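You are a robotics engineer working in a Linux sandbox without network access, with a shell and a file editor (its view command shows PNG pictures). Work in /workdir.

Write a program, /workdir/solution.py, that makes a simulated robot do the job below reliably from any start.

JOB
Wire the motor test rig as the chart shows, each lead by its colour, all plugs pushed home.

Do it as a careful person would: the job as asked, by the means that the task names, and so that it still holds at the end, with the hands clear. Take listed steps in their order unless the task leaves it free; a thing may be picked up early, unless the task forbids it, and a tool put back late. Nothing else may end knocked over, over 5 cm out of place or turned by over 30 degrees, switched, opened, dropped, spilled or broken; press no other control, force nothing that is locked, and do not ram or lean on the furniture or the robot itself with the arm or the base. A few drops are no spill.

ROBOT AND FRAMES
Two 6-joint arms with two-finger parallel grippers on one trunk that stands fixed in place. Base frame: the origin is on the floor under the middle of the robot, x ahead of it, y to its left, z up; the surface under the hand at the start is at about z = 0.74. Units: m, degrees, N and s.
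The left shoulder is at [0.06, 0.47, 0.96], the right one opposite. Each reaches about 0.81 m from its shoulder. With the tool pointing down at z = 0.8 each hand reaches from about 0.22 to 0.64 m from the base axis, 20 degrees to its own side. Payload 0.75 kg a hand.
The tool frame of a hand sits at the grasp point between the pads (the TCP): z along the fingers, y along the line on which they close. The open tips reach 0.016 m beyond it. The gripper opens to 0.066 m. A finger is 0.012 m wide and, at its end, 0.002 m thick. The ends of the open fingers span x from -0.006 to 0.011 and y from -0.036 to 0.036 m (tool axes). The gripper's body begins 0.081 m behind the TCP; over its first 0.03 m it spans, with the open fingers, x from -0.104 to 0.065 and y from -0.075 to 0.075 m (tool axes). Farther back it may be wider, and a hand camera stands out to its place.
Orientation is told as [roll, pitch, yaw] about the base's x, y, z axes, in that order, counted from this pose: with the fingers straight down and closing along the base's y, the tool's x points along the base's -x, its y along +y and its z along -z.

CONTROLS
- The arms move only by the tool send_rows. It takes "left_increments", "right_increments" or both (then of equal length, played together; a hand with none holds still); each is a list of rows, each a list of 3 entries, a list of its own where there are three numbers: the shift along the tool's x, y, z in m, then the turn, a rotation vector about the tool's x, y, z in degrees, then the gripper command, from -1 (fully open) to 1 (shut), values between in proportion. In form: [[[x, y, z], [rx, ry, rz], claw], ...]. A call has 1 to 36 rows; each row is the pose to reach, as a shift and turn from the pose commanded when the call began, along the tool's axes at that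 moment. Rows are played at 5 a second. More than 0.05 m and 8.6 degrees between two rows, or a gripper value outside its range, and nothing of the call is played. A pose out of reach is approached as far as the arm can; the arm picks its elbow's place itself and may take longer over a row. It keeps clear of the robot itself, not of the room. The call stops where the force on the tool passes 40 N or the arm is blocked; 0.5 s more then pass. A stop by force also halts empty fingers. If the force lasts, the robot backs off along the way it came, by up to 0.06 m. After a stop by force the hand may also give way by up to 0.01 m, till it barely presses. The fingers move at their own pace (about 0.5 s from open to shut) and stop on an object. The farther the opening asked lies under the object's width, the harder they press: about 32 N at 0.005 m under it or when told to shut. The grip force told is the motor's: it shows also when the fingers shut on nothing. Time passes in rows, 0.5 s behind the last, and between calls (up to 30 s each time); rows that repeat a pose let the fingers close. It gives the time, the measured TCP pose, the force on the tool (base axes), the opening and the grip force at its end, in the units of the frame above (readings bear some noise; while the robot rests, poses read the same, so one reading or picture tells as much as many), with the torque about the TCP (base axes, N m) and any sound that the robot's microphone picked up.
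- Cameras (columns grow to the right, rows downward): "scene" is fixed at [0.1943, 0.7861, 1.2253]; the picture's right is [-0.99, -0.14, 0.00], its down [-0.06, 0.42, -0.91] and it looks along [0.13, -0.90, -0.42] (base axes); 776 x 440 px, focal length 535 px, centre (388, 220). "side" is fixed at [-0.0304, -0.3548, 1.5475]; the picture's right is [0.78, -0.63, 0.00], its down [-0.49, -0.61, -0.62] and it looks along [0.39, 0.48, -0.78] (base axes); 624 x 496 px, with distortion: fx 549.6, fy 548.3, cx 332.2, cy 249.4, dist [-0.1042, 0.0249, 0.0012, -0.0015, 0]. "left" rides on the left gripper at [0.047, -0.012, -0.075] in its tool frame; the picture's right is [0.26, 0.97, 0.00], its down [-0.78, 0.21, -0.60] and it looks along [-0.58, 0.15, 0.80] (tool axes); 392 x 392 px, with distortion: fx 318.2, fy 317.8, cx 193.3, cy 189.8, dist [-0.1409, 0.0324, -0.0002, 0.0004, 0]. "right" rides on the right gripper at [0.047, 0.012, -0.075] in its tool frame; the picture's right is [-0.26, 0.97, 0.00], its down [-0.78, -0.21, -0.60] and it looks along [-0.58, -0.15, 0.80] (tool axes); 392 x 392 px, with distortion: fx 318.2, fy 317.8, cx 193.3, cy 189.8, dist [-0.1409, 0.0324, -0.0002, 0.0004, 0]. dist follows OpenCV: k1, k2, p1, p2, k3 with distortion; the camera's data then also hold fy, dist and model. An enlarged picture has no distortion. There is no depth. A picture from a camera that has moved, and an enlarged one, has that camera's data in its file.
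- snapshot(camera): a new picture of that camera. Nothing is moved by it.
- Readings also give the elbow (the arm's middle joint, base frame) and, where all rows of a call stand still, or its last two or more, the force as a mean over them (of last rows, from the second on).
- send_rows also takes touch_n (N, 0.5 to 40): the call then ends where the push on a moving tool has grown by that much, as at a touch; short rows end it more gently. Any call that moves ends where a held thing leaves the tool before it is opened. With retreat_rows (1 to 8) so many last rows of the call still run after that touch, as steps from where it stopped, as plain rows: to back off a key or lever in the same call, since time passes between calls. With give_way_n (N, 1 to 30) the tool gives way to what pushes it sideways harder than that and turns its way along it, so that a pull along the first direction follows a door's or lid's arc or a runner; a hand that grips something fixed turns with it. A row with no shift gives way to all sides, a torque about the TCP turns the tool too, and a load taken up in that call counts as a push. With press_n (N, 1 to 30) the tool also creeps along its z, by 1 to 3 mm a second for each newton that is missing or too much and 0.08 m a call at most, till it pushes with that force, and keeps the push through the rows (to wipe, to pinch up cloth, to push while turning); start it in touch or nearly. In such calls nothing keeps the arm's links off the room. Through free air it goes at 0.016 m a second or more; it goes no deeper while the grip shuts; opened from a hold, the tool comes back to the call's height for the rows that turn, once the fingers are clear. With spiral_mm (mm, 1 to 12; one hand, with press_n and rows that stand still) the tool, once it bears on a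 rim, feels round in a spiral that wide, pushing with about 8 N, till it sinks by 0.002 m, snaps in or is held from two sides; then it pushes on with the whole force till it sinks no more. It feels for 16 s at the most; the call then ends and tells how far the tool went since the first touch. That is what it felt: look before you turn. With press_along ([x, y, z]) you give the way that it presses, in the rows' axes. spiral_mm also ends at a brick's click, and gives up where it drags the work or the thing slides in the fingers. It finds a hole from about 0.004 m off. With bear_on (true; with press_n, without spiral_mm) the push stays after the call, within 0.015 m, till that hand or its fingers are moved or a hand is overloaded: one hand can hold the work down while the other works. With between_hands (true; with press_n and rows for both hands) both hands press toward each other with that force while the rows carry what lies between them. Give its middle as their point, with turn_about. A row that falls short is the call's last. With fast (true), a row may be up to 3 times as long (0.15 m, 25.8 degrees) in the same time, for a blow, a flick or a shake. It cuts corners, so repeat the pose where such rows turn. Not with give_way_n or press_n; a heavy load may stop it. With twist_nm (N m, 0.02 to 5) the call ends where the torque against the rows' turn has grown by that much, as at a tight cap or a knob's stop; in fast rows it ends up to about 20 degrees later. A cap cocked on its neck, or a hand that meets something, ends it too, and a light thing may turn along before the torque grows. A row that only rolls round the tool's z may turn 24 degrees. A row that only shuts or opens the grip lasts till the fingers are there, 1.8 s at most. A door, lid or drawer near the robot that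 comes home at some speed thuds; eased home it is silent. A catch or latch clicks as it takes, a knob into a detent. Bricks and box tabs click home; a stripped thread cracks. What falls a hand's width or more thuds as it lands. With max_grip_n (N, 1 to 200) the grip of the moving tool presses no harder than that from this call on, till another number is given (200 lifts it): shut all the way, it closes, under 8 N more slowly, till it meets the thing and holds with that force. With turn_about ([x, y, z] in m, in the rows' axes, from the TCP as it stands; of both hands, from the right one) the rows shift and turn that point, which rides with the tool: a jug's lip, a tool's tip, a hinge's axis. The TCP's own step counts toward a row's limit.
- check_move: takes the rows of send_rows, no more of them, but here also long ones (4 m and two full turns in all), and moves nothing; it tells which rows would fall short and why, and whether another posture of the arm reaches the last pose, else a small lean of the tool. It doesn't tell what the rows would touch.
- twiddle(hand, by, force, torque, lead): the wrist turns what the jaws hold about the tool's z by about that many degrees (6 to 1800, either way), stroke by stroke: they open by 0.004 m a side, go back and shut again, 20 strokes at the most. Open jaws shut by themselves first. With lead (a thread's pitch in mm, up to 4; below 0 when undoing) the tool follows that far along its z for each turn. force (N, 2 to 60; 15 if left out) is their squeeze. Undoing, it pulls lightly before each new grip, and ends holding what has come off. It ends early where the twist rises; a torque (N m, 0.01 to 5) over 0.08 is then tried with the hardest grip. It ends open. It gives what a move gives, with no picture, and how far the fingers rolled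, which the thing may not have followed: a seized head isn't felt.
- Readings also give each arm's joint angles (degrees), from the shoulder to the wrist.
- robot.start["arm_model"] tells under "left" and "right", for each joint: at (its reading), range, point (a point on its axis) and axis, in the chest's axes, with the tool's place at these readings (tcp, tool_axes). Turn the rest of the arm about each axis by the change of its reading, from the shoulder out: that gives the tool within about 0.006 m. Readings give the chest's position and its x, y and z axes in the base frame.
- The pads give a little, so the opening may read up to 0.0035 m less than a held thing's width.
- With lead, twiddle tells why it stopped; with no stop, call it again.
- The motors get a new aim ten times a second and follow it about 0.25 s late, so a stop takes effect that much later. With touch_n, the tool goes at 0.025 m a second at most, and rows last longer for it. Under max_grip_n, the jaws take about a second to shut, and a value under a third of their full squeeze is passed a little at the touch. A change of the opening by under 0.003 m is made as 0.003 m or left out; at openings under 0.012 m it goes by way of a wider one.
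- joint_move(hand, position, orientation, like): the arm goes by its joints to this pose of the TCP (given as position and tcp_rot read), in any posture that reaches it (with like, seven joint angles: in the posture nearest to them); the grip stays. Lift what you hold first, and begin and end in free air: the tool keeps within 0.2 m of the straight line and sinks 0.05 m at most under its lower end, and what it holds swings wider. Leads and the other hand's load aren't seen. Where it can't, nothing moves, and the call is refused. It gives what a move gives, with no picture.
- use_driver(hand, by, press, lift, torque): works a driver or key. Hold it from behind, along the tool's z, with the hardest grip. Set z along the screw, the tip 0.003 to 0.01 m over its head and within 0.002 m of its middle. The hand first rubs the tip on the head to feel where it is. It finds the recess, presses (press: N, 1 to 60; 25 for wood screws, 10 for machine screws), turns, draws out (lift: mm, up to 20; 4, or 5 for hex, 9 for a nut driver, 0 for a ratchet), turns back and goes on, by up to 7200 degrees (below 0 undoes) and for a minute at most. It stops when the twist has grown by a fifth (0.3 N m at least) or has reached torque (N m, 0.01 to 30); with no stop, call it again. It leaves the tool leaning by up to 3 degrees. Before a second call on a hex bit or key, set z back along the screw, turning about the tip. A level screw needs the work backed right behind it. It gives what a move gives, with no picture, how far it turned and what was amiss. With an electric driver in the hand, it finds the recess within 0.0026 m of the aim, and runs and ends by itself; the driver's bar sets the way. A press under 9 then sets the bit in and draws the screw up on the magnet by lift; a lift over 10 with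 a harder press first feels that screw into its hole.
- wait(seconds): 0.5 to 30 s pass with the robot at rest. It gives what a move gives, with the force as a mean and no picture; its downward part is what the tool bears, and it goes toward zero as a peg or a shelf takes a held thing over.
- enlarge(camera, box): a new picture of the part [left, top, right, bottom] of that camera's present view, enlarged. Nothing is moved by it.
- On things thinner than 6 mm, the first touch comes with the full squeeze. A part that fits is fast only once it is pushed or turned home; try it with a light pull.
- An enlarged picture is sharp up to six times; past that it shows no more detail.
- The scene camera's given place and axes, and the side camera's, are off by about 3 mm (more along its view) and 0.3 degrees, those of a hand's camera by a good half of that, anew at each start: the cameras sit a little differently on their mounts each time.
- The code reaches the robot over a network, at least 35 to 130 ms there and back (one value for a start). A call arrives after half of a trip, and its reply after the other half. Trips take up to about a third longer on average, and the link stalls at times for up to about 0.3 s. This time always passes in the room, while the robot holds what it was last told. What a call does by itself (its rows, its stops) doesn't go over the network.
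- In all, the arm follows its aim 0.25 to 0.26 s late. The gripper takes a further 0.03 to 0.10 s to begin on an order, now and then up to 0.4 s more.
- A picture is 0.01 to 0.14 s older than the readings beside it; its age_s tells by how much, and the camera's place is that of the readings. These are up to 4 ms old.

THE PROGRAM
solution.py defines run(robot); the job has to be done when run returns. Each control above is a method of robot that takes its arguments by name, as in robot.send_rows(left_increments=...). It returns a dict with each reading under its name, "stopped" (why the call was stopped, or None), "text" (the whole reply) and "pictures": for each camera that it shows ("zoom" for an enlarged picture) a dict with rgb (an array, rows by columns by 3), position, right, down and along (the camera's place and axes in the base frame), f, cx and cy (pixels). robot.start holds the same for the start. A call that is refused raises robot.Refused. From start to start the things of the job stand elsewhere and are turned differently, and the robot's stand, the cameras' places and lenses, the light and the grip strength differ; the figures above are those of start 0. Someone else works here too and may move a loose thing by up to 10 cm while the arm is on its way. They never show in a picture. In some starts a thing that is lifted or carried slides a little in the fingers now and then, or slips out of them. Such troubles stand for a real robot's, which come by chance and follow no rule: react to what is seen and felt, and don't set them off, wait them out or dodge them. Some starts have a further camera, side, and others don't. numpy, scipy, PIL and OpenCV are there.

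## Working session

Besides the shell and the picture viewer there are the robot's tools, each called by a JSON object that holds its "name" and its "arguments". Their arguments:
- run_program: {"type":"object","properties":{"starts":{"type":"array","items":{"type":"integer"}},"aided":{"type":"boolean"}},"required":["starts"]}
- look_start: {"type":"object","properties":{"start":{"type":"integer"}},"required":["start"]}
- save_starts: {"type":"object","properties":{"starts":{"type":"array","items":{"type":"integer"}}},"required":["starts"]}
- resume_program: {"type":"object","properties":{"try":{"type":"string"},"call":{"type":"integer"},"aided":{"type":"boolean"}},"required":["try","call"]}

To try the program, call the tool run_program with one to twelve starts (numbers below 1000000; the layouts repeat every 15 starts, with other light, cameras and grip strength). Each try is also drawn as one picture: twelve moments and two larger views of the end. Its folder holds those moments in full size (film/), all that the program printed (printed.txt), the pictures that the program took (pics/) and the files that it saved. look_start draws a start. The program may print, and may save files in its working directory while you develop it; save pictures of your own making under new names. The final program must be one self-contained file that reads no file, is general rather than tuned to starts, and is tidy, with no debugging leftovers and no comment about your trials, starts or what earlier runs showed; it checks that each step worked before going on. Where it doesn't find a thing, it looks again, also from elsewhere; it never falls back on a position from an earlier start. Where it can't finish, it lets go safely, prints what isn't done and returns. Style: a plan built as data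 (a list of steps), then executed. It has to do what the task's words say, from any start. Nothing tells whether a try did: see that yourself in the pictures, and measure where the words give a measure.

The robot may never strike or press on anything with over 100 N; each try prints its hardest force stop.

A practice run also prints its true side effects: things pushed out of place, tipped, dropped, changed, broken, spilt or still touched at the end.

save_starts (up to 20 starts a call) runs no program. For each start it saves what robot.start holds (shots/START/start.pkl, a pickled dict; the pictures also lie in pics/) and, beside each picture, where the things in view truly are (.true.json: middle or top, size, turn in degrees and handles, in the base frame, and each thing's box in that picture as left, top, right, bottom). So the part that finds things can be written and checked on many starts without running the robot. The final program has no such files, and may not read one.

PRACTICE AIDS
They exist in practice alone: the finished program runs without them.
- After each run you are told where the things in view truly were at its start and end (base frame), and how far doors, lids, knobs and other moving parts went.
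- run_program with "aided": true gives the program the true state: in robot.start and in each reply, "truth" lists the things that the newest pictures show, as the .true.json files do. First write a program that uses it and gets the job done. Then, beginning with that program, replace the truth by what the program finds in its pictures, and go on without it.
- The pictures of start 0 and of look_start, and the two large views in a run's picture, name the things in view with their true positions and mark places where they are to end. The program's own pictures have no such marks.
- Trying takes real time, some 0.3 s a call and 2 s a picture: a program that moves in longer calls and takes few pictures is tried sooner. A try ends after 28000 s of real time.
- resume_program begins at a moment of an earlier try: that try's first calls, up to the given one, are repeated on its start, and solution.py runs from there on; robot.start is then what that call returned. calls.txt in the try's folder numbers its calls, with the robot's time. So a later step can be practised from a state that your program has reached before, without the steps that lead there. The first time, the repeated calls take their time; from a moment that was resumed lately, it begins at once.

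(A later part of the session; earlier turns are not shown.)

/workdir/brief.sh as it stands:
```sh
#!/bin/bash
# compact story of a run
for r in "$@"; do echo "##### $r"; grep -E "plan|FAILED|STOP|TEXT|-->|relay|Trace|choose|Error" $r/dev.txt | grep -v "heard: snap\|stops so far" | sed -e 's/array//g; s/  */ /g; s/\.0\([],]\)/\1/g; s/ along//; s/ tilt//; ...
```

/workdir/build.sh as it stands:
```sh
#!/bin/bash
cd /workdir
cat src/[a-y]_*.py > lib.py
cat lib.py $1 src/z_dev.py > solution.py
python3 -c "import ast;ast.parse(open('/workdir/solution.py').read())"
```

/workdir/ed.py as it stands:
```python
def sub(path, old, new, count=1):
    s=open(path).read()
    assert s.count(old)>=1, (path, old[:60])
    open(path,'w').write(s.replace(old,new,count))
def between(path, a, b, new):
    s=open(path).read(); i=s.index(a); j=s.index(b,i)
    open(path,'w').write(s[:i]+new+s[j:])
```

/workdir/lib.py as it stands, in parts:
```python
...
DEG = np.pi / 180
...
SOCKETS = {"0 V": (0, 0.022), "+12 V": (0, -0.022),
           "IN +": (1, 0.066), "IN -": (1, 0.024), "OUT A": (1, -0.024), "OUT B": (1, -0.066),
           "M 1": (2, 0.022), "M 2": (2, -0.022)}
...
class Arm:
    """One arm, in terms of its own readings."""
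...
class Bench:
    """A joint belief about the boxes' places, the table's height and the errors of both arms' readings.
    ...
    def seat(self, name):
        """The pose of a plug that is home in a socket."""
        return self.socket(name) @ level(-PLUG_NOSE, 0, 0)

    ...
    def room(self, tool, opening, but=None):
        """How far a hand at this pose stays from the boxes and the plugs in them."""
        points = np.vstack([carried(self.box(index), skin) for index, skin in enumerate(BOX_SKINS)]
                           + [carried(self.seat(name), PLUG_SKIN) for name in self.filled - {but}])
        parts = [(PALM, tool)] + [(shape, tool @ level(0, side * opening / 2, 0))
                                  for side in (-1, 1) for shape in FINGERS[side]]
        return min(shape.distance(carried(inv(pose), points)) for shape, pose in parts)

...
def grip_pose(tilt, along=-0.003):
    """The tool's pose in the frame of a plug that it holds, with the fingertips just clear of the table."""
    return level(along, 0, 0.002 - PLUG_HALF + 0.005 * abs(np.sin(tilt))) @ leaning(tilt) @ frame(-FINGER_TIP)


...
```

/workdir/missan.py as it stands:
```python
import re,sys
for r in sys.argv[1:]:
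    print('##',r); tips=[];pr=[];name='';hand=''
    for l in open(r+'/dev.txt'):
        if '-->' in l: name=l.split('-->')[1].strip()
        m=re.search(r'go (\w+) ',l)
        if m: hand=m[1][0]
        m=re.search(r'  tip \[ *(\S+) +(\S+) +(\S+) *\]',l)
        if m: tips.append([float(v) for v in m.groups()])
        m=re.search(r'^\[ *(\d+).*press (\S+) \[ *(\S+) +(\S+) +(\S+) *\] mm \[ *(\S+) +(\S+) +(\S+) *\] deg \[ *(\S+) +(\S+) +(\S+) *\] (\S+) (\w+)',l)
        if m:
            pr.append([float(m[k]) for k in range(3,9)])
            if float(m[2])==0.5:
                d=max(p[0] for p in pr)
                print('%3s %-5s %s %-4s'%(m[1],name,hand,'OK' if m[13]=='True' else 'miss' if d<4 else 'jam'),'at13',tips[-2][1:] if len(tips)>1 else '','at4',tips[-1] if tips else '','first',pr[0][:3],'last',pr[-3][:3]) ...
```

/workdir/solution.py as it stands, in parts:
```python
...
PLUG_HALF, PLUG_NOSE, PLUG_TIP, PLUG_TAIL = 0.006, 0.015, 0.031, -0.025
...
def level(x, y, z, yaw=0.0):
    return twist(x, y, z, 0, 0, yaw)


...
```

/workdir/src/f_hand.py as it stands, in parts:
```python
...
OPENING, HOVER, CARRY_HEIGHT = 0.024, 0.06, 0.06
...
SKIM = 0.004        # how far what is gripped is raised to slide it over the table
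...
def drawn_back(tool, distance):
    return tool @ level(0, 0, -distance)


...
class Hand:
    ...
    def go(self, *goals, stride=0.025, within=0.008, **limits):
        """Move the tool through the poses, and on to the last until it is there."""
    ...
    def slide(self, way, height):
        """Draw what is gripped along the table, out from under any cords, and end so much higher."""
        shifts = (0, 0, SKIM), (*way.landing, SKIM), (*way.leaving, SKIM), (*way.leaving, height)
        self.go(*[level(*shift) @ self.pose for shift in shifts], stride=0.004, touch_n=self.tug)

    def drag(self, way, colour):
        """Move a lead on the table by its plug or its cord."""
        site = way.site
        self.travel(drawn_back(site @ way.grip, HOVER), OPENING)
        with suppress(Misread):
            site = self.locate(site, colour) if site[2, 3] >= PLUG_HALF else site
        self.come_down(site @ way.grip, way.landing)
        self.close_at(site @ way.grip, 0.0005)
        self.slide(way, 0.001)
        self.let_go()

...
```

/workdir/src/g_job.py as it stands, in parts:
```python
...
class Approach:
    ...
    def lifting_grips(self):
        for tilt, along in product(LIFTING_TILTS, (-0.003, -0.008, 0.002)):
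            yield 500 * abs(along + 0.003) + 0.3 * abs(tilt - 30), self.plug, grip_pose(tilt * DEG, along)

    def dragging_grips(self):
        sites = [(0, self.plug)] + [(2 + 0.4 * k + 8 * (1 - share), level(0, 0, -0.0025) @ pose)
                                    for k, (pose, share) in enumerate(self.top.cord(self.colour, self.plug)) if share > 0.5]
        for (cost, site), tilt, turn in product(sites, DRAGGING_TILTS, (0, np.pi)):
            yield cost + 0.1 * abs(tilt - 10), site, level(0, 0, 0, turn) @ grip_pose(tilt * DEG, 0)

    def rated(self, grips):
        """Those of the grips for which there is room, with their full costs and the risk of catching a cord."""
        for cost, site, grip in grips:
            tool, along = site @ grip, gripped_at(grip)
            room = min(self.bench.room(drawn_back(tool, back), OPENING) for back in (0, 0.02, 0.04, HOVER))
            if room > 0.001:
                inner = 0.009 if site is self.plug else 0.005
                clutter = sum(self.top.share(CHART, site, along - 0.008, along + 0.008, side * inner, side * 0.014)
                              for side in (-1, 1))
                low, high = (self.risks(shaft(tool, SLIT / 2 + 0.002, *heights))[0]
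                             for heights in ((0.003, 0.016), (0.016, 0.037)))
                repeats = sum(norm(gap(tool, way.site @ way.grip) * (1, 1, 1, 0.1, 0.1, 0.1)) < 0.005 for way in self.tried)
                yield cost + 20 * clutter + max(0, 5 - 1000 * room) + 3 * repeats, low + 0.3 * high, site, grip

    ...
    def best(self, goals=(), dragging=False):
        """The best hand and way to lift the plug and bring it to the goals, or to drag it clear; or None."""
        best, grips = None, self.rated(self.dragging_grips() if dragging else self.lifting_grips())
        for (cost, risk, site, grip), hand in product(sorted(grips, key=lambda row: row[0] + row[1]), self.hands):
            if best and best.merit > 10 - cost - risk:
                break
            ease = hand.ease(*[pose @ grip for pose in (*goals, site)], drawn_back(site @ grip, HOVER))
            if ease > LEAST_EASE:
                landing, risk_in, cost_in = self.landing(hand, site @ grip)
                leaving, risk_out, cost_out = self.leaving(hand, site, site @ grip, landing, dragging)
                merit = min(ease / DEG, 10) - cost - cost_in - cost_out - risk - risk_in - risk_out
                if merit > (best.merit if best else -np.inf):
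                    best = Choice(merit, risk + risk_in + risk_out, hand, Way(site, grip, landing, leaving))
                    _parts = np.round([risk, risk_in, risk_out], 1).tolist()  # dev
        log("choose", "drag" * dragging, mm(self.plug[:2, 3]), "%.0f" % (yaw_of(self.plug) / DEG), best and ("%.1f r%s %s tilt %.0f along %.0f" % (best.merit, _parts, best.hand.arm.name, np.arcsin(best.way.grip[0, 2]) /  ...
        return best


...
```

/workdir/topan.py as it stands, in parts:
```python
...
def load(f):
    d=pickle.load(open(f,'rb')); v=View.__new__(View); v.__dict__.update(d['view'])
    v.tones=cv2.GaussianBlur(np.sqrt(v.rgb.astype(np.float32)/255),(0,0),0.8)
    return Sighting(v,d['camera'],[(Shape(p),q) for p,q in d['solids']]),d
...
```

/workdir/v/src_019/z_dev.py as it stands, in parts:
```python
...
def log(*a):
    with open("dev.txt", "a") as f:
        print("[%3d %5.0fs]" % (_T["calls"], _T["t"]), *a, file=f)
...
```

View /workdir/v/a.png

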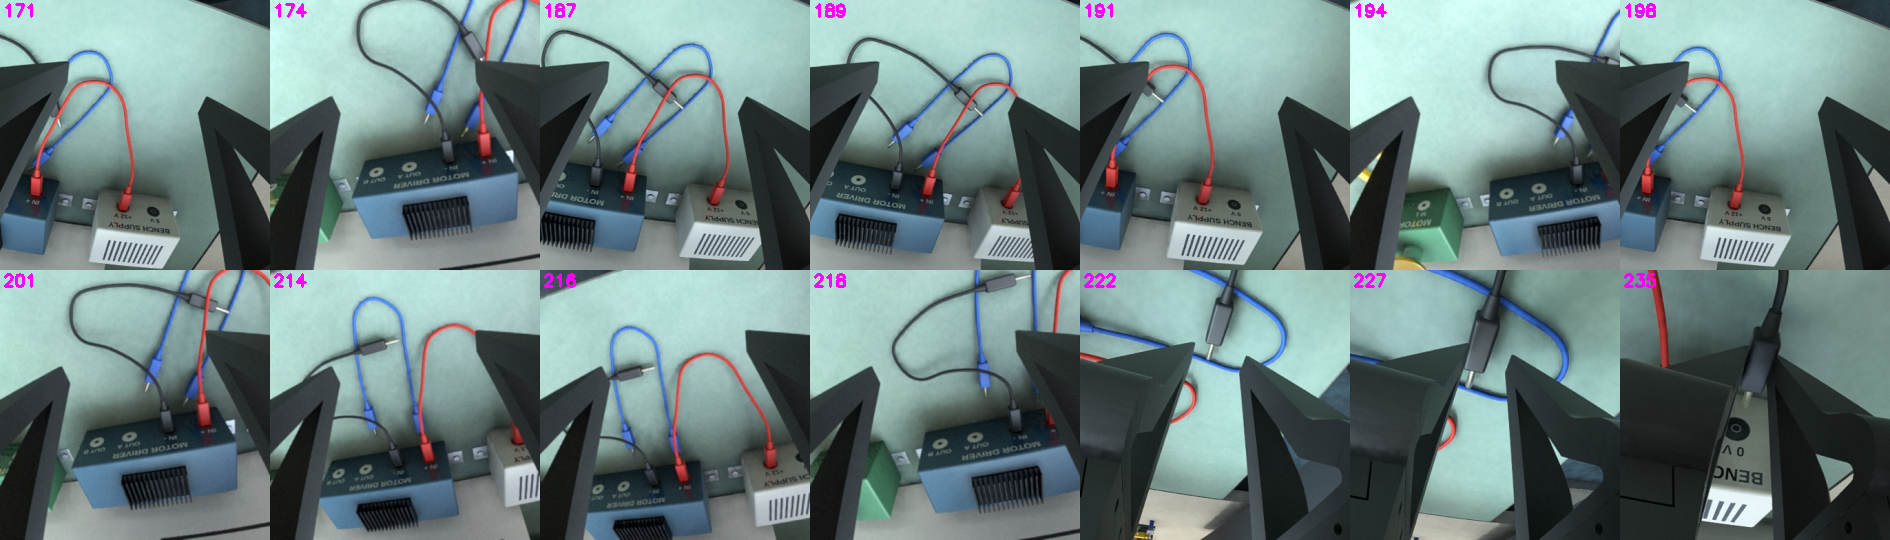

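View /workdir/v/b.png

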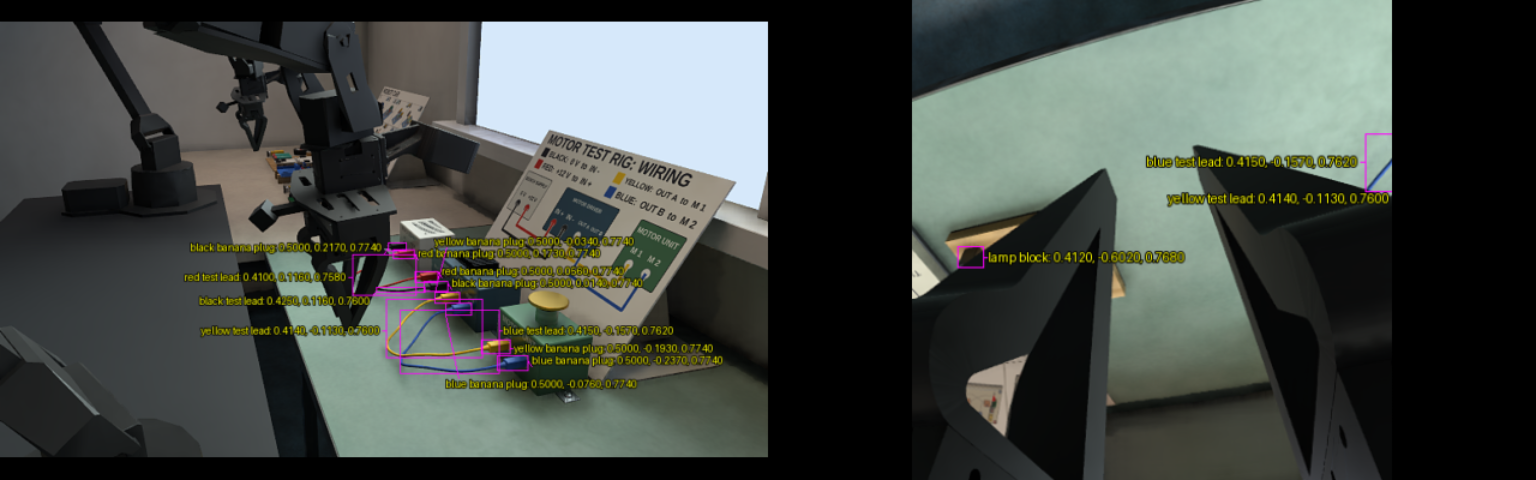

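```bash
cd /workdir && python3 - <<'E'
from dettest import *
class R: start=pickle.load(open('runs/020_start13/log.pkl','rb'))['start']
arms=[Arm(R,'left'),Arm(R,'right')]; b=Bench(arms,(.462,-.06,0)); b.filled=set(SOCKETS)
for t in (0,5,10,15,20,25,30,35,40,45,50):
    print(t,[[round(1e3*b.room(b.seat(n)@grip_pose(t*DEG,a),.011,but=n),1) for a in (-.008,-.003,.002)] for n in ('0 V','IN -','M 1')])
E
grep -h -B3 "sits badly" runs/019_start{1,13}/dev.txt | grep "held\|tip" | sed 's/  */ /g'
```

```text
0 [[np.float64(1.9), np.float64(-2.8), np.float64(-7.5)], [np.float64(1.9), np.float64(-2.8), np.float64(-7.5)], [np.float64(1.9), np.float64(-2.8), np.float64(-7.5)]]
5 [[np.float64(6.4), np.float64(1.5), np.float64(-3.3)], [np.float64(6.4), np.float64(1.5), np.float64(-3.3)], [np.float64(6.4), np.float64(1.5), np.float64(-3.3)]]
10 [[np.float64(10.6), np.float64(5.7), np.float64(0.8)], [np.float64(10.6), np.float64(5.7), np.float64(0.8)], [np.float64(10.6), np.float64(5.7), np.float64(0.8)]]
15 [[np.float64(14.8), np.float64(9.8), np.float64(4.8)], [np.float64(14.8), np.float64(9.8), np.float64(4.8)], [np.float64(14.8), np.float64(9.8), np.float64(4.8)]]
20 [[np.float64(18.5), np.float64(13.5), np.float64(8.5)], [np.float64(18.5), np.float64(13.5), np.float64(8.5)], [np.float64(18.5), np.float64(13.5), np.float64(8.5)]]
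25 [[np.float64(17.9), np.float64(13.1), np.float64(8.5)], [np.float64(17.9), np.float64(13.1), np.float64(8.5)], [np.float64(17.9), np.float64(13.1), np.float64(8.5)]]
30 [[np.float64(17.5), np.float64(12.5), np.float64(8.7)], [np.float64(17.5), np.float64(12.5), np.float64(8.7)], [np.float64(17.5), np.float64(12.5), np.float64(8.7)]]
35 [[np.float64(16.6), np.float64(13.3), np.float64(8.5)], [np.float64(16.6), np.float64(13.3), np.float64(8.5)], [np.float64(16.6), np.float64(13.3), np.float64(8.5)]]
40 [[np.float64(17.6), np.float64(12.9), np.float64(8.2)], [np.float64(17.6), np.float64(12.9), np.float64(8.2)], [np.float64(17.6), np.float64(12.9), np.float64(8.2)]]
45 [[np.float64(16.8), np.float64(12.2), np.float64(8.4)], [np.float64(16.8), np.float64(12.2), np.float64(8.4)], [np.float64(16.8), np.float64(12.2), np.float64(8.4)]]
50 [[np.float64(17.1), np.float64(13.3), np.float64(9.5)], [np.float64(17.1), np.float64(13.3), np.float64(9.5)], [np.float64(17.1), np.float64(13.3), np.float64(9.5)]]
[ 90 119s] held 0.98 [-0.2 -0. 0.2] mm [ 0. -1.3 0.2] deg TRUE[ 7 -3 -2] -0
[ 90 119s] tip [-24.5 -0.5 0.5] mm [-0.1 -1.5 0.1] deg True True
[ 63 102s] held 0.97 [-0.1 0. -0. ] mm [-0. -0.1 -0. ] deg TRUE[-2 1 -3] 0
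[ 63 102s] tip [-26.4 -2.1 0.3] mm [-0.6 0.1 -0.3] deg True True
```

```bash
cd /workdir && python3 - <<'E'
from ed import *
p='src/g_job.py'
sub(p,"def rated(self, grips):","def rated(self, grips, goals):")
sub(p,'''            room = min(self.bench.room(drawn_back(tool, back), OPENING) for back in (0, 0.02, 0.04, HOVER))
''','''            room = min([self.bench.room(drawn_back(tool, back), OPENING) for back in (0, 0.02, 0.04, HOVER)]
                       + [self.bench.room(goal @ grip, 2 * PLUG_HALF) - 0.003 for goal in goals])
''')
sub(p,"else self.lifting_grips())","else self.lifting_grips(), goals)")
sub(p,"level(0, 0, -0.0025) @ pose","level(0, 0, -0.002) @ pose")
p='src/f_hand.py'
sub(p,'''        shifts = (0, 0, SKIM), (*way.landing, SKIM), (*way.leaving, SKIM), (*way.leaving, height)
        self.go(*[level(*shift) @ self.pose for shift in shifts], stride=0.004, touch_n=self.tug)
''','''        tool = self.pose
        self.go(level(0, 0, SKIM) @ tool)
        self.go(*[level(*shift) @ tool for shift in ((*way.landing, SKIM), (*way.leaving, SKIM), (*way.leaving, height))],
                stride=0.004, touch_n=self.tug)
''')
sub(p,"self.slide(way, 0.001)","self.slide(way, 0.003)")
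E
./build.sh /dev/null && cp solution.py v/solution_021.py
```

```text
(no output)
```

{"name": "run_program", "arguments": {"starts": [2,3,4,5,7,8], "aided": true}}

```text
start 2: the program ran to its end; ended at 859 s after 502 calls; force stops 0; side effects: none; picture: runs/021_start2/film.png
truly, at the start (base frame, m): black test lead middle [0.388, 0.095, 0.743]; black banana plug middle [0.486, 0.105, 0.746], turned -99.0 degrees; black banana plug middle [0.478, 0.054, 0.746], turned -99.0 degrees; red test lead middle [0.378, 0.244, 0.743]; red banana plug middle [0.475, 0.263, 0.746], turned -94.0 degrees; red banana plug middle [0.471, 0.211, 0.746], turned -94.0 degrees; yellow test lead middle [0.306, -0.243, 0.743]; yellow banana plug middle [0.383, -0.18, 0.746], turned -66.0 degrees; yellow banana plug middle [0.404, -0.228, 0.746], turned -66.0 degrees; blue test lead middle [0.354, -0.058, 0.743]; blue banana plug middle [0.428, 0.007, 0.746], turned -64.0 degrees; blue banana plug middle [0.451, -0.04, 0.746], turned -64.0 degrees; wiring chart middle [0.716, 0.032, 0.873], turned -87.0 degrees
truly, at the end (base frame, m): black test lead middle [0.428, 0.117, 0.759]; black banana plug middle [0.499, 0.217, 0.774], turned -91.0 degrees; black banana plug middle [0.5, 0.014, 0.774], turned -91.0 degrees; red test lead middle [0.409, 0.114, 0.759]; red banana plug middle [0.5, 0.173, 0.774], turned -90.0 degrees; red banana plug middle [0.5, 0.056, 0.774], turned -90.0 degrees; yellow test lead middle [0.42, -0.124, 0.757]; yellow banana plug middle [0.5, -0.034, 0.774], turned -90.0 degrees; yellow banana plug middle [0.5, -0.193, 0.774], turned -90.0 degrees; blue test lead middle [0.418, -0.15, 0.757]; blue banana plug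 middle [0.5, -0.076, 0.774], turned -90.0 degrees; blue banana plug middle [0.5, -0.237, 0.774], turned -90.0 degrees; transistor block middle [0.482, -0.498, 0.766], turned -90.0 degrees; block holder middle [0.447, -0.55, 0.748], turned -90.0 degrees

start 3: the program ran to its end; ended at 569 s after 372 calls; force stops 0; side effects: none; picture: runs/021_start3/film.png
truly, at the start (base frame, m): black test lead middle [0.333, 0.071, 0.743]; black banana plug middle [0.424, 0.11, 0.746], turned -82.0 degrees; black banana plug middle [0.431, 0.059, 0.746], turned -82.0 degrees; red test lead middle [0.269, 0.16, 0.743]; red banana plug middle [0.34, 0.229, 0.746], turned -61.0 degrees; red banana plug middle [0.365, 0.184, 0.746], turned -61.0 degrees; yellow test lead middle [0.334, -0.19, 0.743]; yellow banana plug middle [0.43, -0.166, 0.746], turned -92.0 degrees; yellow banana plug middle [0.428, -0.218, 0.746], turned -92.0 degrees; blue test lead middle [0.257, -0.05, 0.743]; blue banana plug middle [0.356, -0.049, 0.746], turned -104.0 degrees; blue banana plug middle [0.343, -0.099, 0.746], turned -104.0 degrees; wiring chart middle [0.655, -0.072, 0.873], turned -92.0 degrees; blue resistor block middle [0.362, -0.498, 0.765], turned -90.0 degrees; transistor block middle [0.432, -0.498, 0.766], turned -90.0 degrees
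truly, at the end (base frame, m): black test lead middle [0.375, 0.115, 0.761]; black banana plug middle [0.45, 0.217, 0.774], turned -90.0 degrees; black banana plug middle [0.45, 0.014, 0.774], turned -90.0 degrees; red test lead middle [0.36, 0.113, 0.759]; red banana plug middle [0.45, 0.173, 0.774], turned -90.0 degrees; red banana plug middle [0.45, 0.056, 0.774], turned -90.0 degrees; yellow test lead middle [0.369, -0.122, 0.76]; yellow banana plug middle [0.45, -0.034, 0.774], turned -90.0 degrees; yellow banana plug middle [0.45, -0.193, 0.774], turned -90.0 degrees; blue test lead middle [0.365, -0.15, 0.761]; blue banana plug middle [0.45, -0.076, 0.774], turned -90.0 degrees; blue banana plug middle [0.45, -0.237, 0.774], turned -90.0 degrees; blue resistor block middle [0.362, -0.498, 0.765], turned -90.0 degrees; capacitor block middle [0.362, -0.55, 0.766], turned -90.0 degrees; transistor block middle [0.432, -0.498, 0.766], turned -90.0 degrees; block holder middle [0.397, -0.55, 0.748], turned -90.0 degrees

start 4: the program ran to its end; ended at 663 s after 423 calls; force stops 0; side effects: none; picture: runs/021_start4/film.png
truly, at the start (base frame, m): black test lead middle [0.253, 0.118, 0.743]; black banana plug middle [0.352, 0.124, 0.746], turned -102.0 degrees; black banana plug middle [0.341, 0.073, 0.746], turned -102.0 degrees; red test lead middle [0.339, 0.166, 0.743]; red banana plug middle [0.437, 0.179, 0.746], turned -98.0 degrees; red banana plug middle [0.43, 0.127, 0.746], turned -98.0 degrees; yellow test lead middle [0.336, -0.23, 0.743]; yellow banana plug middle [0.408, -0.161, 0.746], turned -61.0 degrees; yellow banana plug middle [0.433, -0.207, 0.746], turned -61.0 degrees; blue test lead middle [0.32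, 0.009, 0.743]; blue banana plug middle [0.418, -0.003, 0.746], turned -112.0 degrees; blue banana plug middle [0.398, -0.051, 0.746], turned -112.0 degrees; wiring chart middle [0.654, 0.027, 0.873], turned -96.0 degrees; blue resistor block middle [0.362, -0.448, 0.765], turned -90.0 degrees; transistor block middle [0.432, -0.448, 0.766], turned -90.0 degrees
truly, at the end (base frame, m): black test lead middle [0.374, 0.165, 0.763]; black banana plug middle [0.45, 0.267, 0.774], turned -90.0 degrees; black banana plug middle [0.45, 0.064, 0.774], turned -90.0 degrees; red test lead middle [0.36, 0.165, 0.758]; red banana plug middle [0.45, 0.223, 0.774], turned -90.0 degrees; red banana plug middle [0.45, 0.106, 0.774], turned -90.0 degrees; yellow test lead middle [0.364, -0.07, 0.761]; yellow banana plug middle [0.45, 0.016, 0.774], turned -90.0 degrees; yellow banana plug middle [0.45, -0.143, 0.774], turned -90.0 degrees; blue test lead middle [0.369, -0.098, 0.759]; blue banana plug middle [0.45, -0.026, 0.774], turned -89.0 degrees; blue banana plug middle [0.45, -0.187, 0.774], turned -90.0 degrees; blue resistor block middle [0.362, -0.448, 0.765], turned -90.0 degrees; capacitor block middle [0.362, -0.5, 0.766], turned -90.0 degrees; transistor block middle [0.432, -0.448, 0.766], turned -90.0 degrees; lamp block middle [0.362, -0.552, 0.768], turned -90.0 degrees

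start 5: the program ran to its end; ended at 579 s after 384 calls; force stops 0; side effects: none; picture: runs/021_start5/film.png
truly, at the start (base frame, m): black test lead middle [0.276, 0.104, 0.743]; black banana plug middle [0.342, 0.176, 0.746], turned -57.0 degrees; black banana plug middle [0.37, 0.133, 0.746], turned -57.0 degrees; red test lead middle [0.296, 0.279, 0.743]; red banana plug middle [0.374, 0.34, 0.746], turned -67.0 degrees; red banana plug middle [0.394, 0.292, 0.746], turned -67.0 degrees; yellow test lead middle [0.276, -0.077, 0.743]; yellow banana plug middle [0.357, -0.02, 0.746], turned -70.0 degrees; yellow banana plug middle [0.375, -0.069, 0.746], turned -70.0 degrees; blue test lead middle [0.335, 0.0, 0.745]; blue banana plug middle [0.423, 0.045, 0.746], turned -83.0 degrees; blue banana plug middle [0.43, -0.006, 0.746], turned -83.0 degrees; blue resistor block middle [0.362, -0.348, 0.765], turned -90.0 degrees; wiring chart middle [0.651, 0.084, 0.873], turned -84.0 degrees; transistor block middle [0.432, -0.348, 0.766], turned -90.0 degrees
truly, at the end (base frame, m): black test lead middle [0.374, 0.266, 0.765]; black banana plug middle [0.45, 0.367, 0.774], turned -90.0 degrees; black banana plug middle [0.45, 0.164, 0.774], turned -90.0 degrees; red test lead middle [0.36, 0.264, 0.758]; red banana plug middle [0.45, 0.323, 0.774], turned -90.0 degrees; red banana plug middle [0.45, 0.206, 0.774], turned -90.0 degrees; yellow test lead middle [0.364, 0.036, 0.759]; yellow banana plug middle [0.45, 0.116, 0.774], turned -90.0 degrees; yellow banana plug middle [0.45, -0.043, 0.774], turned -90.0 degrees; blue test lead middle [0.366, -0.009, 0.758]; blue banana plug middle [0.45, 0.074, 0.774], turned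 -90.0 degrees; blue banana plug middle [0.45, -0.087, 0.774], turned -90.0 degrees; capacitor block middle [0.362, -0.4, 0.766], turned -90.0 degrees; blue resistor block middle [0.362, -0.348, 0.765], turned -90.0 degrees; lamp block middle [0.362, -0.452, 0.768], turned -90.0 degrees; block holder middle [0.397, -0.4, 0.748], turned -90.0 degrees

start 7: the program ran to its end; ended at 1211 s after 695 calls; force stops 0; side effects: none; picture: runs/021_start7/film.png
truly, at the start (base frame, m): black test lead middle [0.327, 0.051, 0.743]; black banana plug middle [0.411, 0.104, 0.746], turned -74.0 degrees; black banana plug middle [0.425, 0.052, 0.746], turned -73.0 degrees; red test lead middle [0.319, 0.209, 0.743]; red banana plug middle [0.417, 0.223, 0.746], turned -98.0 degrees; red banana plug middle [0.41, 0.171, 0.746], turned -98.0 degrees; yellow test lead middle [0.317, -0.251, 0.743]; yellow banana plug middle [0.402, -0.2, 0.746], turned -75.0 degrees; yellow banana plug middle [0.416, -0.25, 0.746], turned -75.0 degrees; blue test lead middle [0.343, 0.013, 0.744]; blue banana plug middle [0.439, -0.016, 0.746], turned -123.0 degrees; blue banana plug middle [0.409, -0.059, 0.746], turned -120.0 degrees; wiring chart middle [0.705, -0.032, 0.873], turned -92.0 degrees; blue resistor block middle [0.412, -0.498, 0.765], turned -90.0 degrees
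truly, at the end (base frame, m): black test lead middle [0.428, 0.11, 0.755]; black banana plug middle [0.5, 0.217, 0.774], turned -89.0 degrees; black banana plug middle [0.5, 0.014, 0.774], turned -90.0 degrees; red test lead middle [0.409, 0.114, 0.758]; red banana plug middle [0.5, 0.173, 0.774], turned -90.0 degrees; red banana plug middle [0.5, 0.056, 0.774], turned -90.0 degrees; yellow test lead middle [0.415, -0.112, 0.759]; yellow banana plug middle [0.5, -0.034, 0.774], turned -90.0 degrees; yellow banana plug middle [0.5, -0.193, 0.774], turned -90.0 degrees; blue test lead middle [0.47, -0.144, 0.757]; blue banana plug middle [0.5, -0.237, 0.774], turned -90.0 degrees; blue banana plug middle [0.5, -0.076, 0.774], turned -90.0 degrees; blue resistor block middle [0.412, -0.498, 0.765], turned -90.0 degrees; capacitor block middle [0.412, -0.55, 0.766], turned -90.0 degrees; transistor block middle [0.482, -0.498, 0.766], turned -90.0 degrees; lamp block middle [0.412, -0.602, 0.768], turned -90.0 degrees

start 8: the program ran to its end; ended at 651 s after 414 calls; force stops 0; side effects: none; picture: runs/021_start8/film.png
truly, at the start (base frame, m): black test lead middle [0.311, 0.049, 0.743]; black banana plug middle [0.385, 0.114, 0.746], turned -64.0 degrees; black banana plug middle [0.408, 0.068, 0.746], turned -64.0 degrees; red test lead middle [0.314, 0.158, 0.743]; red banana plug middle [0.397, 0.212, 0.746], turned -72.0 degrees; red banana plug middle [0.413, 0.163, 0.746], turned -72.0 degrees; yellow test lead middle [0.284, -0.211, 0.743]; yellow banana plug middle [0.383, -0.217, 0.746], turned -109.0 degrees; yellow banana plug middle [0.366, -0.266, 0.746], turned -109.0 degrees; blue test lead middle [0.327,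 -0.044, 0.743]; blue banana plug middle [0.414, 0.003, 0.746], turned -77.0 degrees; blue banana plug middle [0.425, -0.047, 0.746], turned -77.0 degrees
truly, at the end (base frame, m): black test lead middle [0.378, 0.127, 0.769]; black banana plug middle [0.449, 0.217, 0.774], turned -89.0 degrees; black banana plug middle [0.45, 0.014, 0.774], turned -91.0 degrees; red test lead middle [0.36, 0.113, 0.758]; red banana plug middle [0.45, 0.173, 0.774], turned -90.0 degrees; red banana plug middle [0.45, 0.056, 0.774], turned -90.0 degrees; yellow test lead middle [0.367, -0.123, 0.76]; yellow banana plug middle [0.45, -0.034, 0.774], turned -90.0 degrees; yellow banana plug middle [0.45, -0.193, 0.774], turned -90.0 degrees; blue test lead middle [0.366, -0.148, 0.759]; blue banana plug middle [0.45, -0.076, 0.774], turned -90.0 degrees; blue banana plug middle [0.45, -0.237, 0.774], turned -90.0 degrees; blue resistor block middle [0.362, -0.498, 0.765], turned -90.0 degrees; capacitor block middle [0.362, -0.55, 0.766], turned -90.0 degrees; transistor block middle [0.432, -0.498, 0.766], turned -90.0 degrees; block holder middle [0.397, -0.55, 0.748], turned -90.0 degrees
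```

```bash
cd /workdir; ./brief.sh runs/021_start{2,7}; grep -h "FAILED\|STOP\|drag\|relay" runs/021_start{3,4,5,8}/dev.txt | cut -c1-140;  python3 missan.py runs/021_* | grep -v OK; cat runs/021_*/printed.txt
```

```text
##### runs/021_start2

[ 36] plan black red yellow blue
[ 39] [-29.2 115.8] -9 6.9 left 30 -3 [0 0] [-48 0]
[ 39] [-38.6 64.5] -10 2.9 left 30 -3 [0 0] [-36 0] --> 0 V
[ 75] [-61.8 85.4] -41 1.3 left 30 -3 [0 0] [-12 0] --> IN -
[ 85] FAILED connect [black] the black plug is not where it was seen
[ 90] [-54. 88.6] -43 -0.4 left 30 -3 [0 0] [-24 0] --> IN -
[133] [-40.8 273.1] -5 4.7 left 25 -3 [0 0] [-36 0]
[133] [-44.8 220.8] -4 1.3 r[3.2 0 0] left 30 -3 [0 -8] [-48 24] --> IN +
[143] FAILED connect [red] the left hand is held up
[157] [-40.7 272.8] -5 5.1 left 25 -3 [0 0] [-36 0]
[157] [-43.6 218.9] -4 -2.1 r[3.2 0 0] left 25 -3 [0 -8] [-36 -60]
[157] drag [-43.6 218.9] -4 4.0 left 10 -53 [0 0] [-36 48]
[175] [-64.7 276.1] -21 -14.0 left 20 2 [0 0] [-12 0]
[175] [-82.6 262.4] -6 -0.4 left 20 -8 --> IN +
[214] [-83.7 229.6] 54 2.2 r[6 0 0] left 30 -3 --> +12 V
[251] [-132.7 -171.5] 23 3.1 right 25 -3
[251] [-111. -219.2] 23 5.2 right 15 -3 --> OUT A
[290] [-121.5 -180.3] -63 8.2 right 30 -3 [0 0] [0 12] --> M 1
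[345] [-85.3 16. ] 25 8.6 right 30 -3 [0 0] [-12 -12]
[345] [-63. -31.1] 24 -5.0 r[6 0 0] right 30 -3 [0 -8] [-12 -24] --> M 2
[349] FAILED connect [blue] the blue plug is not where it was seen
[374] [-85.2 15.9] 24 8.3 right 30 -3 [0 0] [-24 0]
[374] [-62.7 -31. ] 28 -4.3 r[6 0 0] right 30 -3 [0 -8] [-12 -24]
[374] drag [-62.7 -31. ] 28 -2.6 r[0 0 4] right 10 -109 [0 0] [12 -72]
[392] [-104.5 -12.6] 51 7.4 right 25 -3
[392] [-71.4 -69.7] 47 3.6 right 25 -3 --> M 2
[437] [-64.2 -4.5] 63 -3.0 r[1.7 0 0] right 20 -3 [0 0] [-24 -12] --> OUT B
##### runs/021_start7

[ 38] plan black red blue yellow
[ 44] [-104. 113.3] 16 9.4 left 30 -3
[ 44] [-90.2 61.5] 17 5.4 left 30 -3 --> 0 V
[ 80] [-64. 59.2] -40 -0.3 left 30 -3 [0 0] [-12 24] --> IN -
[118] [-97.6 233.8] -7 6.7 left 25 -3 [0 0] [0 12]
[118] [-103.4 182.1] -7 -7.9 r[8.6 0 0] left 30 -8 [0 0] [-24 24]
[118] drag [-103.4 182.1] -7 5.7 r[0 0 0.3] left 10 -39 [0 0] [-24 24]
[134] [-100.5 233.9] -14 5.0 left 20 -3 [0 0] [0 12]
[134] [-125.2 204.2] -6 7.8 left 25 -3 [0 0] [0 12] --> IN +
[190] [-110.2 214. ] 53 9.7 left 30 -3 --> +12 V
[234] [-82.4 6.4] -77 None
[234] [-129.8 -9.3] -73 -27.6 r[15.3 0 0] right 10 -8 [0 0] [12 0]
[234] drag [-129.8 -9.3] -73 4.9 r[0 0 1.5] left 10 -39 [0 0] [-12 24]
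[259] [-140.7 12.9] -74 None
[259] [-83.9 8.6] -74 None
[259] [-83.9 8.6] -74 7.6 left 30 -3 [0 0] [12 0]
[259] relay to [-100. 8.6 6. ] 0.0
[284] FAILED connect [blue] the left hand is held up
[294] [-112.6 -5.2] -48 -6.9 r[0 0 0.2] right 15 -3 [0 0] [-12 -12]
[294] [-145.7 -6.3] -78 -24.1 r[13.8 0 0] right 10 -8 [0 0] [12 0]
[294] drag [-145.7 -6.3] -78 5.6 left 10 -53 [0 0] [24 24]
[319] [-127.7 14.9] -80 None
[319] [-108.5 8.4] -62 None
[319] [-108.5 8.4] -62 -3.4 left 30 2 [0 0] [12 0]
[319] relay to [-130. 33.4 6. ] 0.0
[340] FAILED connect [blue] the left hand is held up
[357] [-92.6 9.8] -51 None
[357] [-135.1 1.3] -92 None
[357] [-135.1 1.3] -92 1.0 r[5 0 0] left 30 -3 [0 0] [12 0]
[357] relay to [-130. 33.6 6. ] 0.0
[383] [-133.3 21.1] -41 -21.6 right 10 -8 [0 0] [-12 -12]
[383] [-92.8 6.8] -34 None
[383] [-92.8 6.8] -34 9.0 left 30 -3 [0 0] [0 12]
[383] relay to [-100. 6.8 6. ] 0.0
[415] [-149.6 9.6] -54 -26.3 r[15.5 0 0] right 10 -8 [0 0] [24 -12]
[415] [-96.6 3.6] -24 -1.3 right 30 -3 [0 0] [-12 -12]
[415] drag [-96.6 3.6] -24 6.7 left 25 -0 [0 0] [-24 12]
[440] [-148.8 9.1] -56 -30.8 r[2.6 0 0] right 10 -3 [0 0] [12 0]
[440] [-115. 7.5] -33 -5.4 right 25 -3 [0 0] [0 -24] --> M 2
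[506] [-108.8 56.2] 133 None
[506] drag [-108.8 56.2] 133 1.1 left -35 -74 [0 0] [-24 -48]
[518] FAILED connect [blue] the fingers closed on nothing
[529] [-87.5 57.8] 107 None
[529] drag [-87.5 57.8] 107 -1.9 left -35 -66 [0 0] [-60 -24]
[554] [-159.4 27.5] 125 5.6 right 30 -3 [0 0] [12 0] --> OUT B
[593] [-111.6 -191. ] 14 5.9 right 25 -3
[593] [ -99.2 -241.7] 15 4.4 right 15 -3 [0 0] [0 -12] --> OUT A
[632] [-116.6 -186. ] -64 7.7 right 30 -3 [0 0] [0 12] --> M 1
[152   238s] STOP stopped in row 5 (left hand): the arm was blocked; the commanded pose is now the measured one
[248   392s] STOP stopped in row 16 (left hand): the force on the tool changed by as much as was asked; the commanded pose now lies on the r
[248   392s] FAILED connect ['red'] the left arm was stopped
[305   481s] choose drag [ -81.4 -206.5] -18 ('3.2 r[0.0, 0.0, 0.0] right tilt 10 along -81', [0.0, 0.0], [0.0, 60.0])
## runs/021_start2
## runs/021_start3
## runs/021_start4
154 IN -  l jam  at13 [0.6, 0.6] at4 [-4.2, -0.5, -0.8] first [2.0, 0.3, 0.7] last [14.2, -0.2, 1.0]
248 OUT A r miss at13 [-2.0, -1.1] at4 [-3.7, 0.4, -0.2] first [1.6, 3.4, -1.1] last [1.7, 2.6, -0.9]
## runs/021_start5
## runs/021_start7
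163 IN +  l miss at13 [2.0, -1.5] at4 [-3.9, 0.3, -0.7] first [0.1, -2.7, -1.1] last [0.2, -1.8, -2.1]
472 M 2   r miss at13 [0.7, 0.6] at4 [-4.2, -0.7, -0.7] first [1.1, -0.0, -1.4] last [1.3, -0.2, -1.4]
## runs/021_start8
```

```bash
cd /workdir && ls && wc -l src/* lib.py solution.py && cat build.sh brief.sh seg.sh
```

```text
an1.py
an2.py
an3.py
an4.py
an5.py
an6.py
ba.py
ba2.py
base_x.py
biasan.py
brief.sh
build.sh
chtest.py
dettest.py
ease.py
ease2.py
ed.py
fing.py
fr.py
geo.py
grid.py
hang.py
kin.py
kin2.py
lagan.py
lay.py
lay2.py
lib.py
missan.py
mont.py
pic.py
pics
pressan.py
probe_an.py
probe_body.py
rows.pkl
runs
seg.sh
shots
solution.py
src
start0
survtest.py
t1.py
t10.py
t11.py
t2.py
t3.py
t4.py
t5.py
t6.py
t7.py
t8.py
t9.py
topan.py
toprgb.py
tr.py
trow.py
undef.py
v
vis0.py
   156 src/a_models.py
   210 src/b_vision.py
   158 src/c_arm.py
   106 src/d_bench.py
   185 src/e_topview.py
   268 src/f_hand.py
   393 src/g_job.py
    73 src/z_dev.py
  1476 lib.py
  1549 solution.py
  4574 total
#!/bin/bash
cd /workdir
cat src/[a-y]_*.py > lib.py
cat lib.py $1 src/z_dev.py > solution.py
python3 -c "import ast;ast.parse(open('/workdir/solution.py').read())"
#!/bin/bash
# compact story of a run
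for r in "$@"; do echo "##### $r"; grep -E "plan|FAILED|STOP|TEXT|-->|relay|Trace|choose|Error" $r/dev.txt | grep -v "heard: snap\|stops so far" | sed -e 's/array//g; s/  */ /g; s/\.0\([],]\)/\1/g; s/ along//; s/ tilt//; s/choose //; s/r\[0, 0, 0\] //; s/, \[0, 0\], \[0, 0\]//; s/ *[0-9]*s\]/]/; s/[(),'"'"']//g' | cut -c1-130 | uniq | awk '/-->/{printf " %s %s %s", $(NF-2)=="-->"?$(NF-2):"", $(NF-1), $NF; next} {printf "\n%s", $0} END{print ""}'; done
#!/bin/bash
awk -F'[][]' -v a=$2 -v b=$3 '{split($2,t," "); if (t[1]>=a && t[1]<=b) print}' runs/$1/dev.txt | grep -v " fit \| cand " | sed 's/  */ /g; s/\[ /[/g; s/ \]/]/g; s/ mm / /g; s/ deg / /g' | cut -c1-${4:-150}
```

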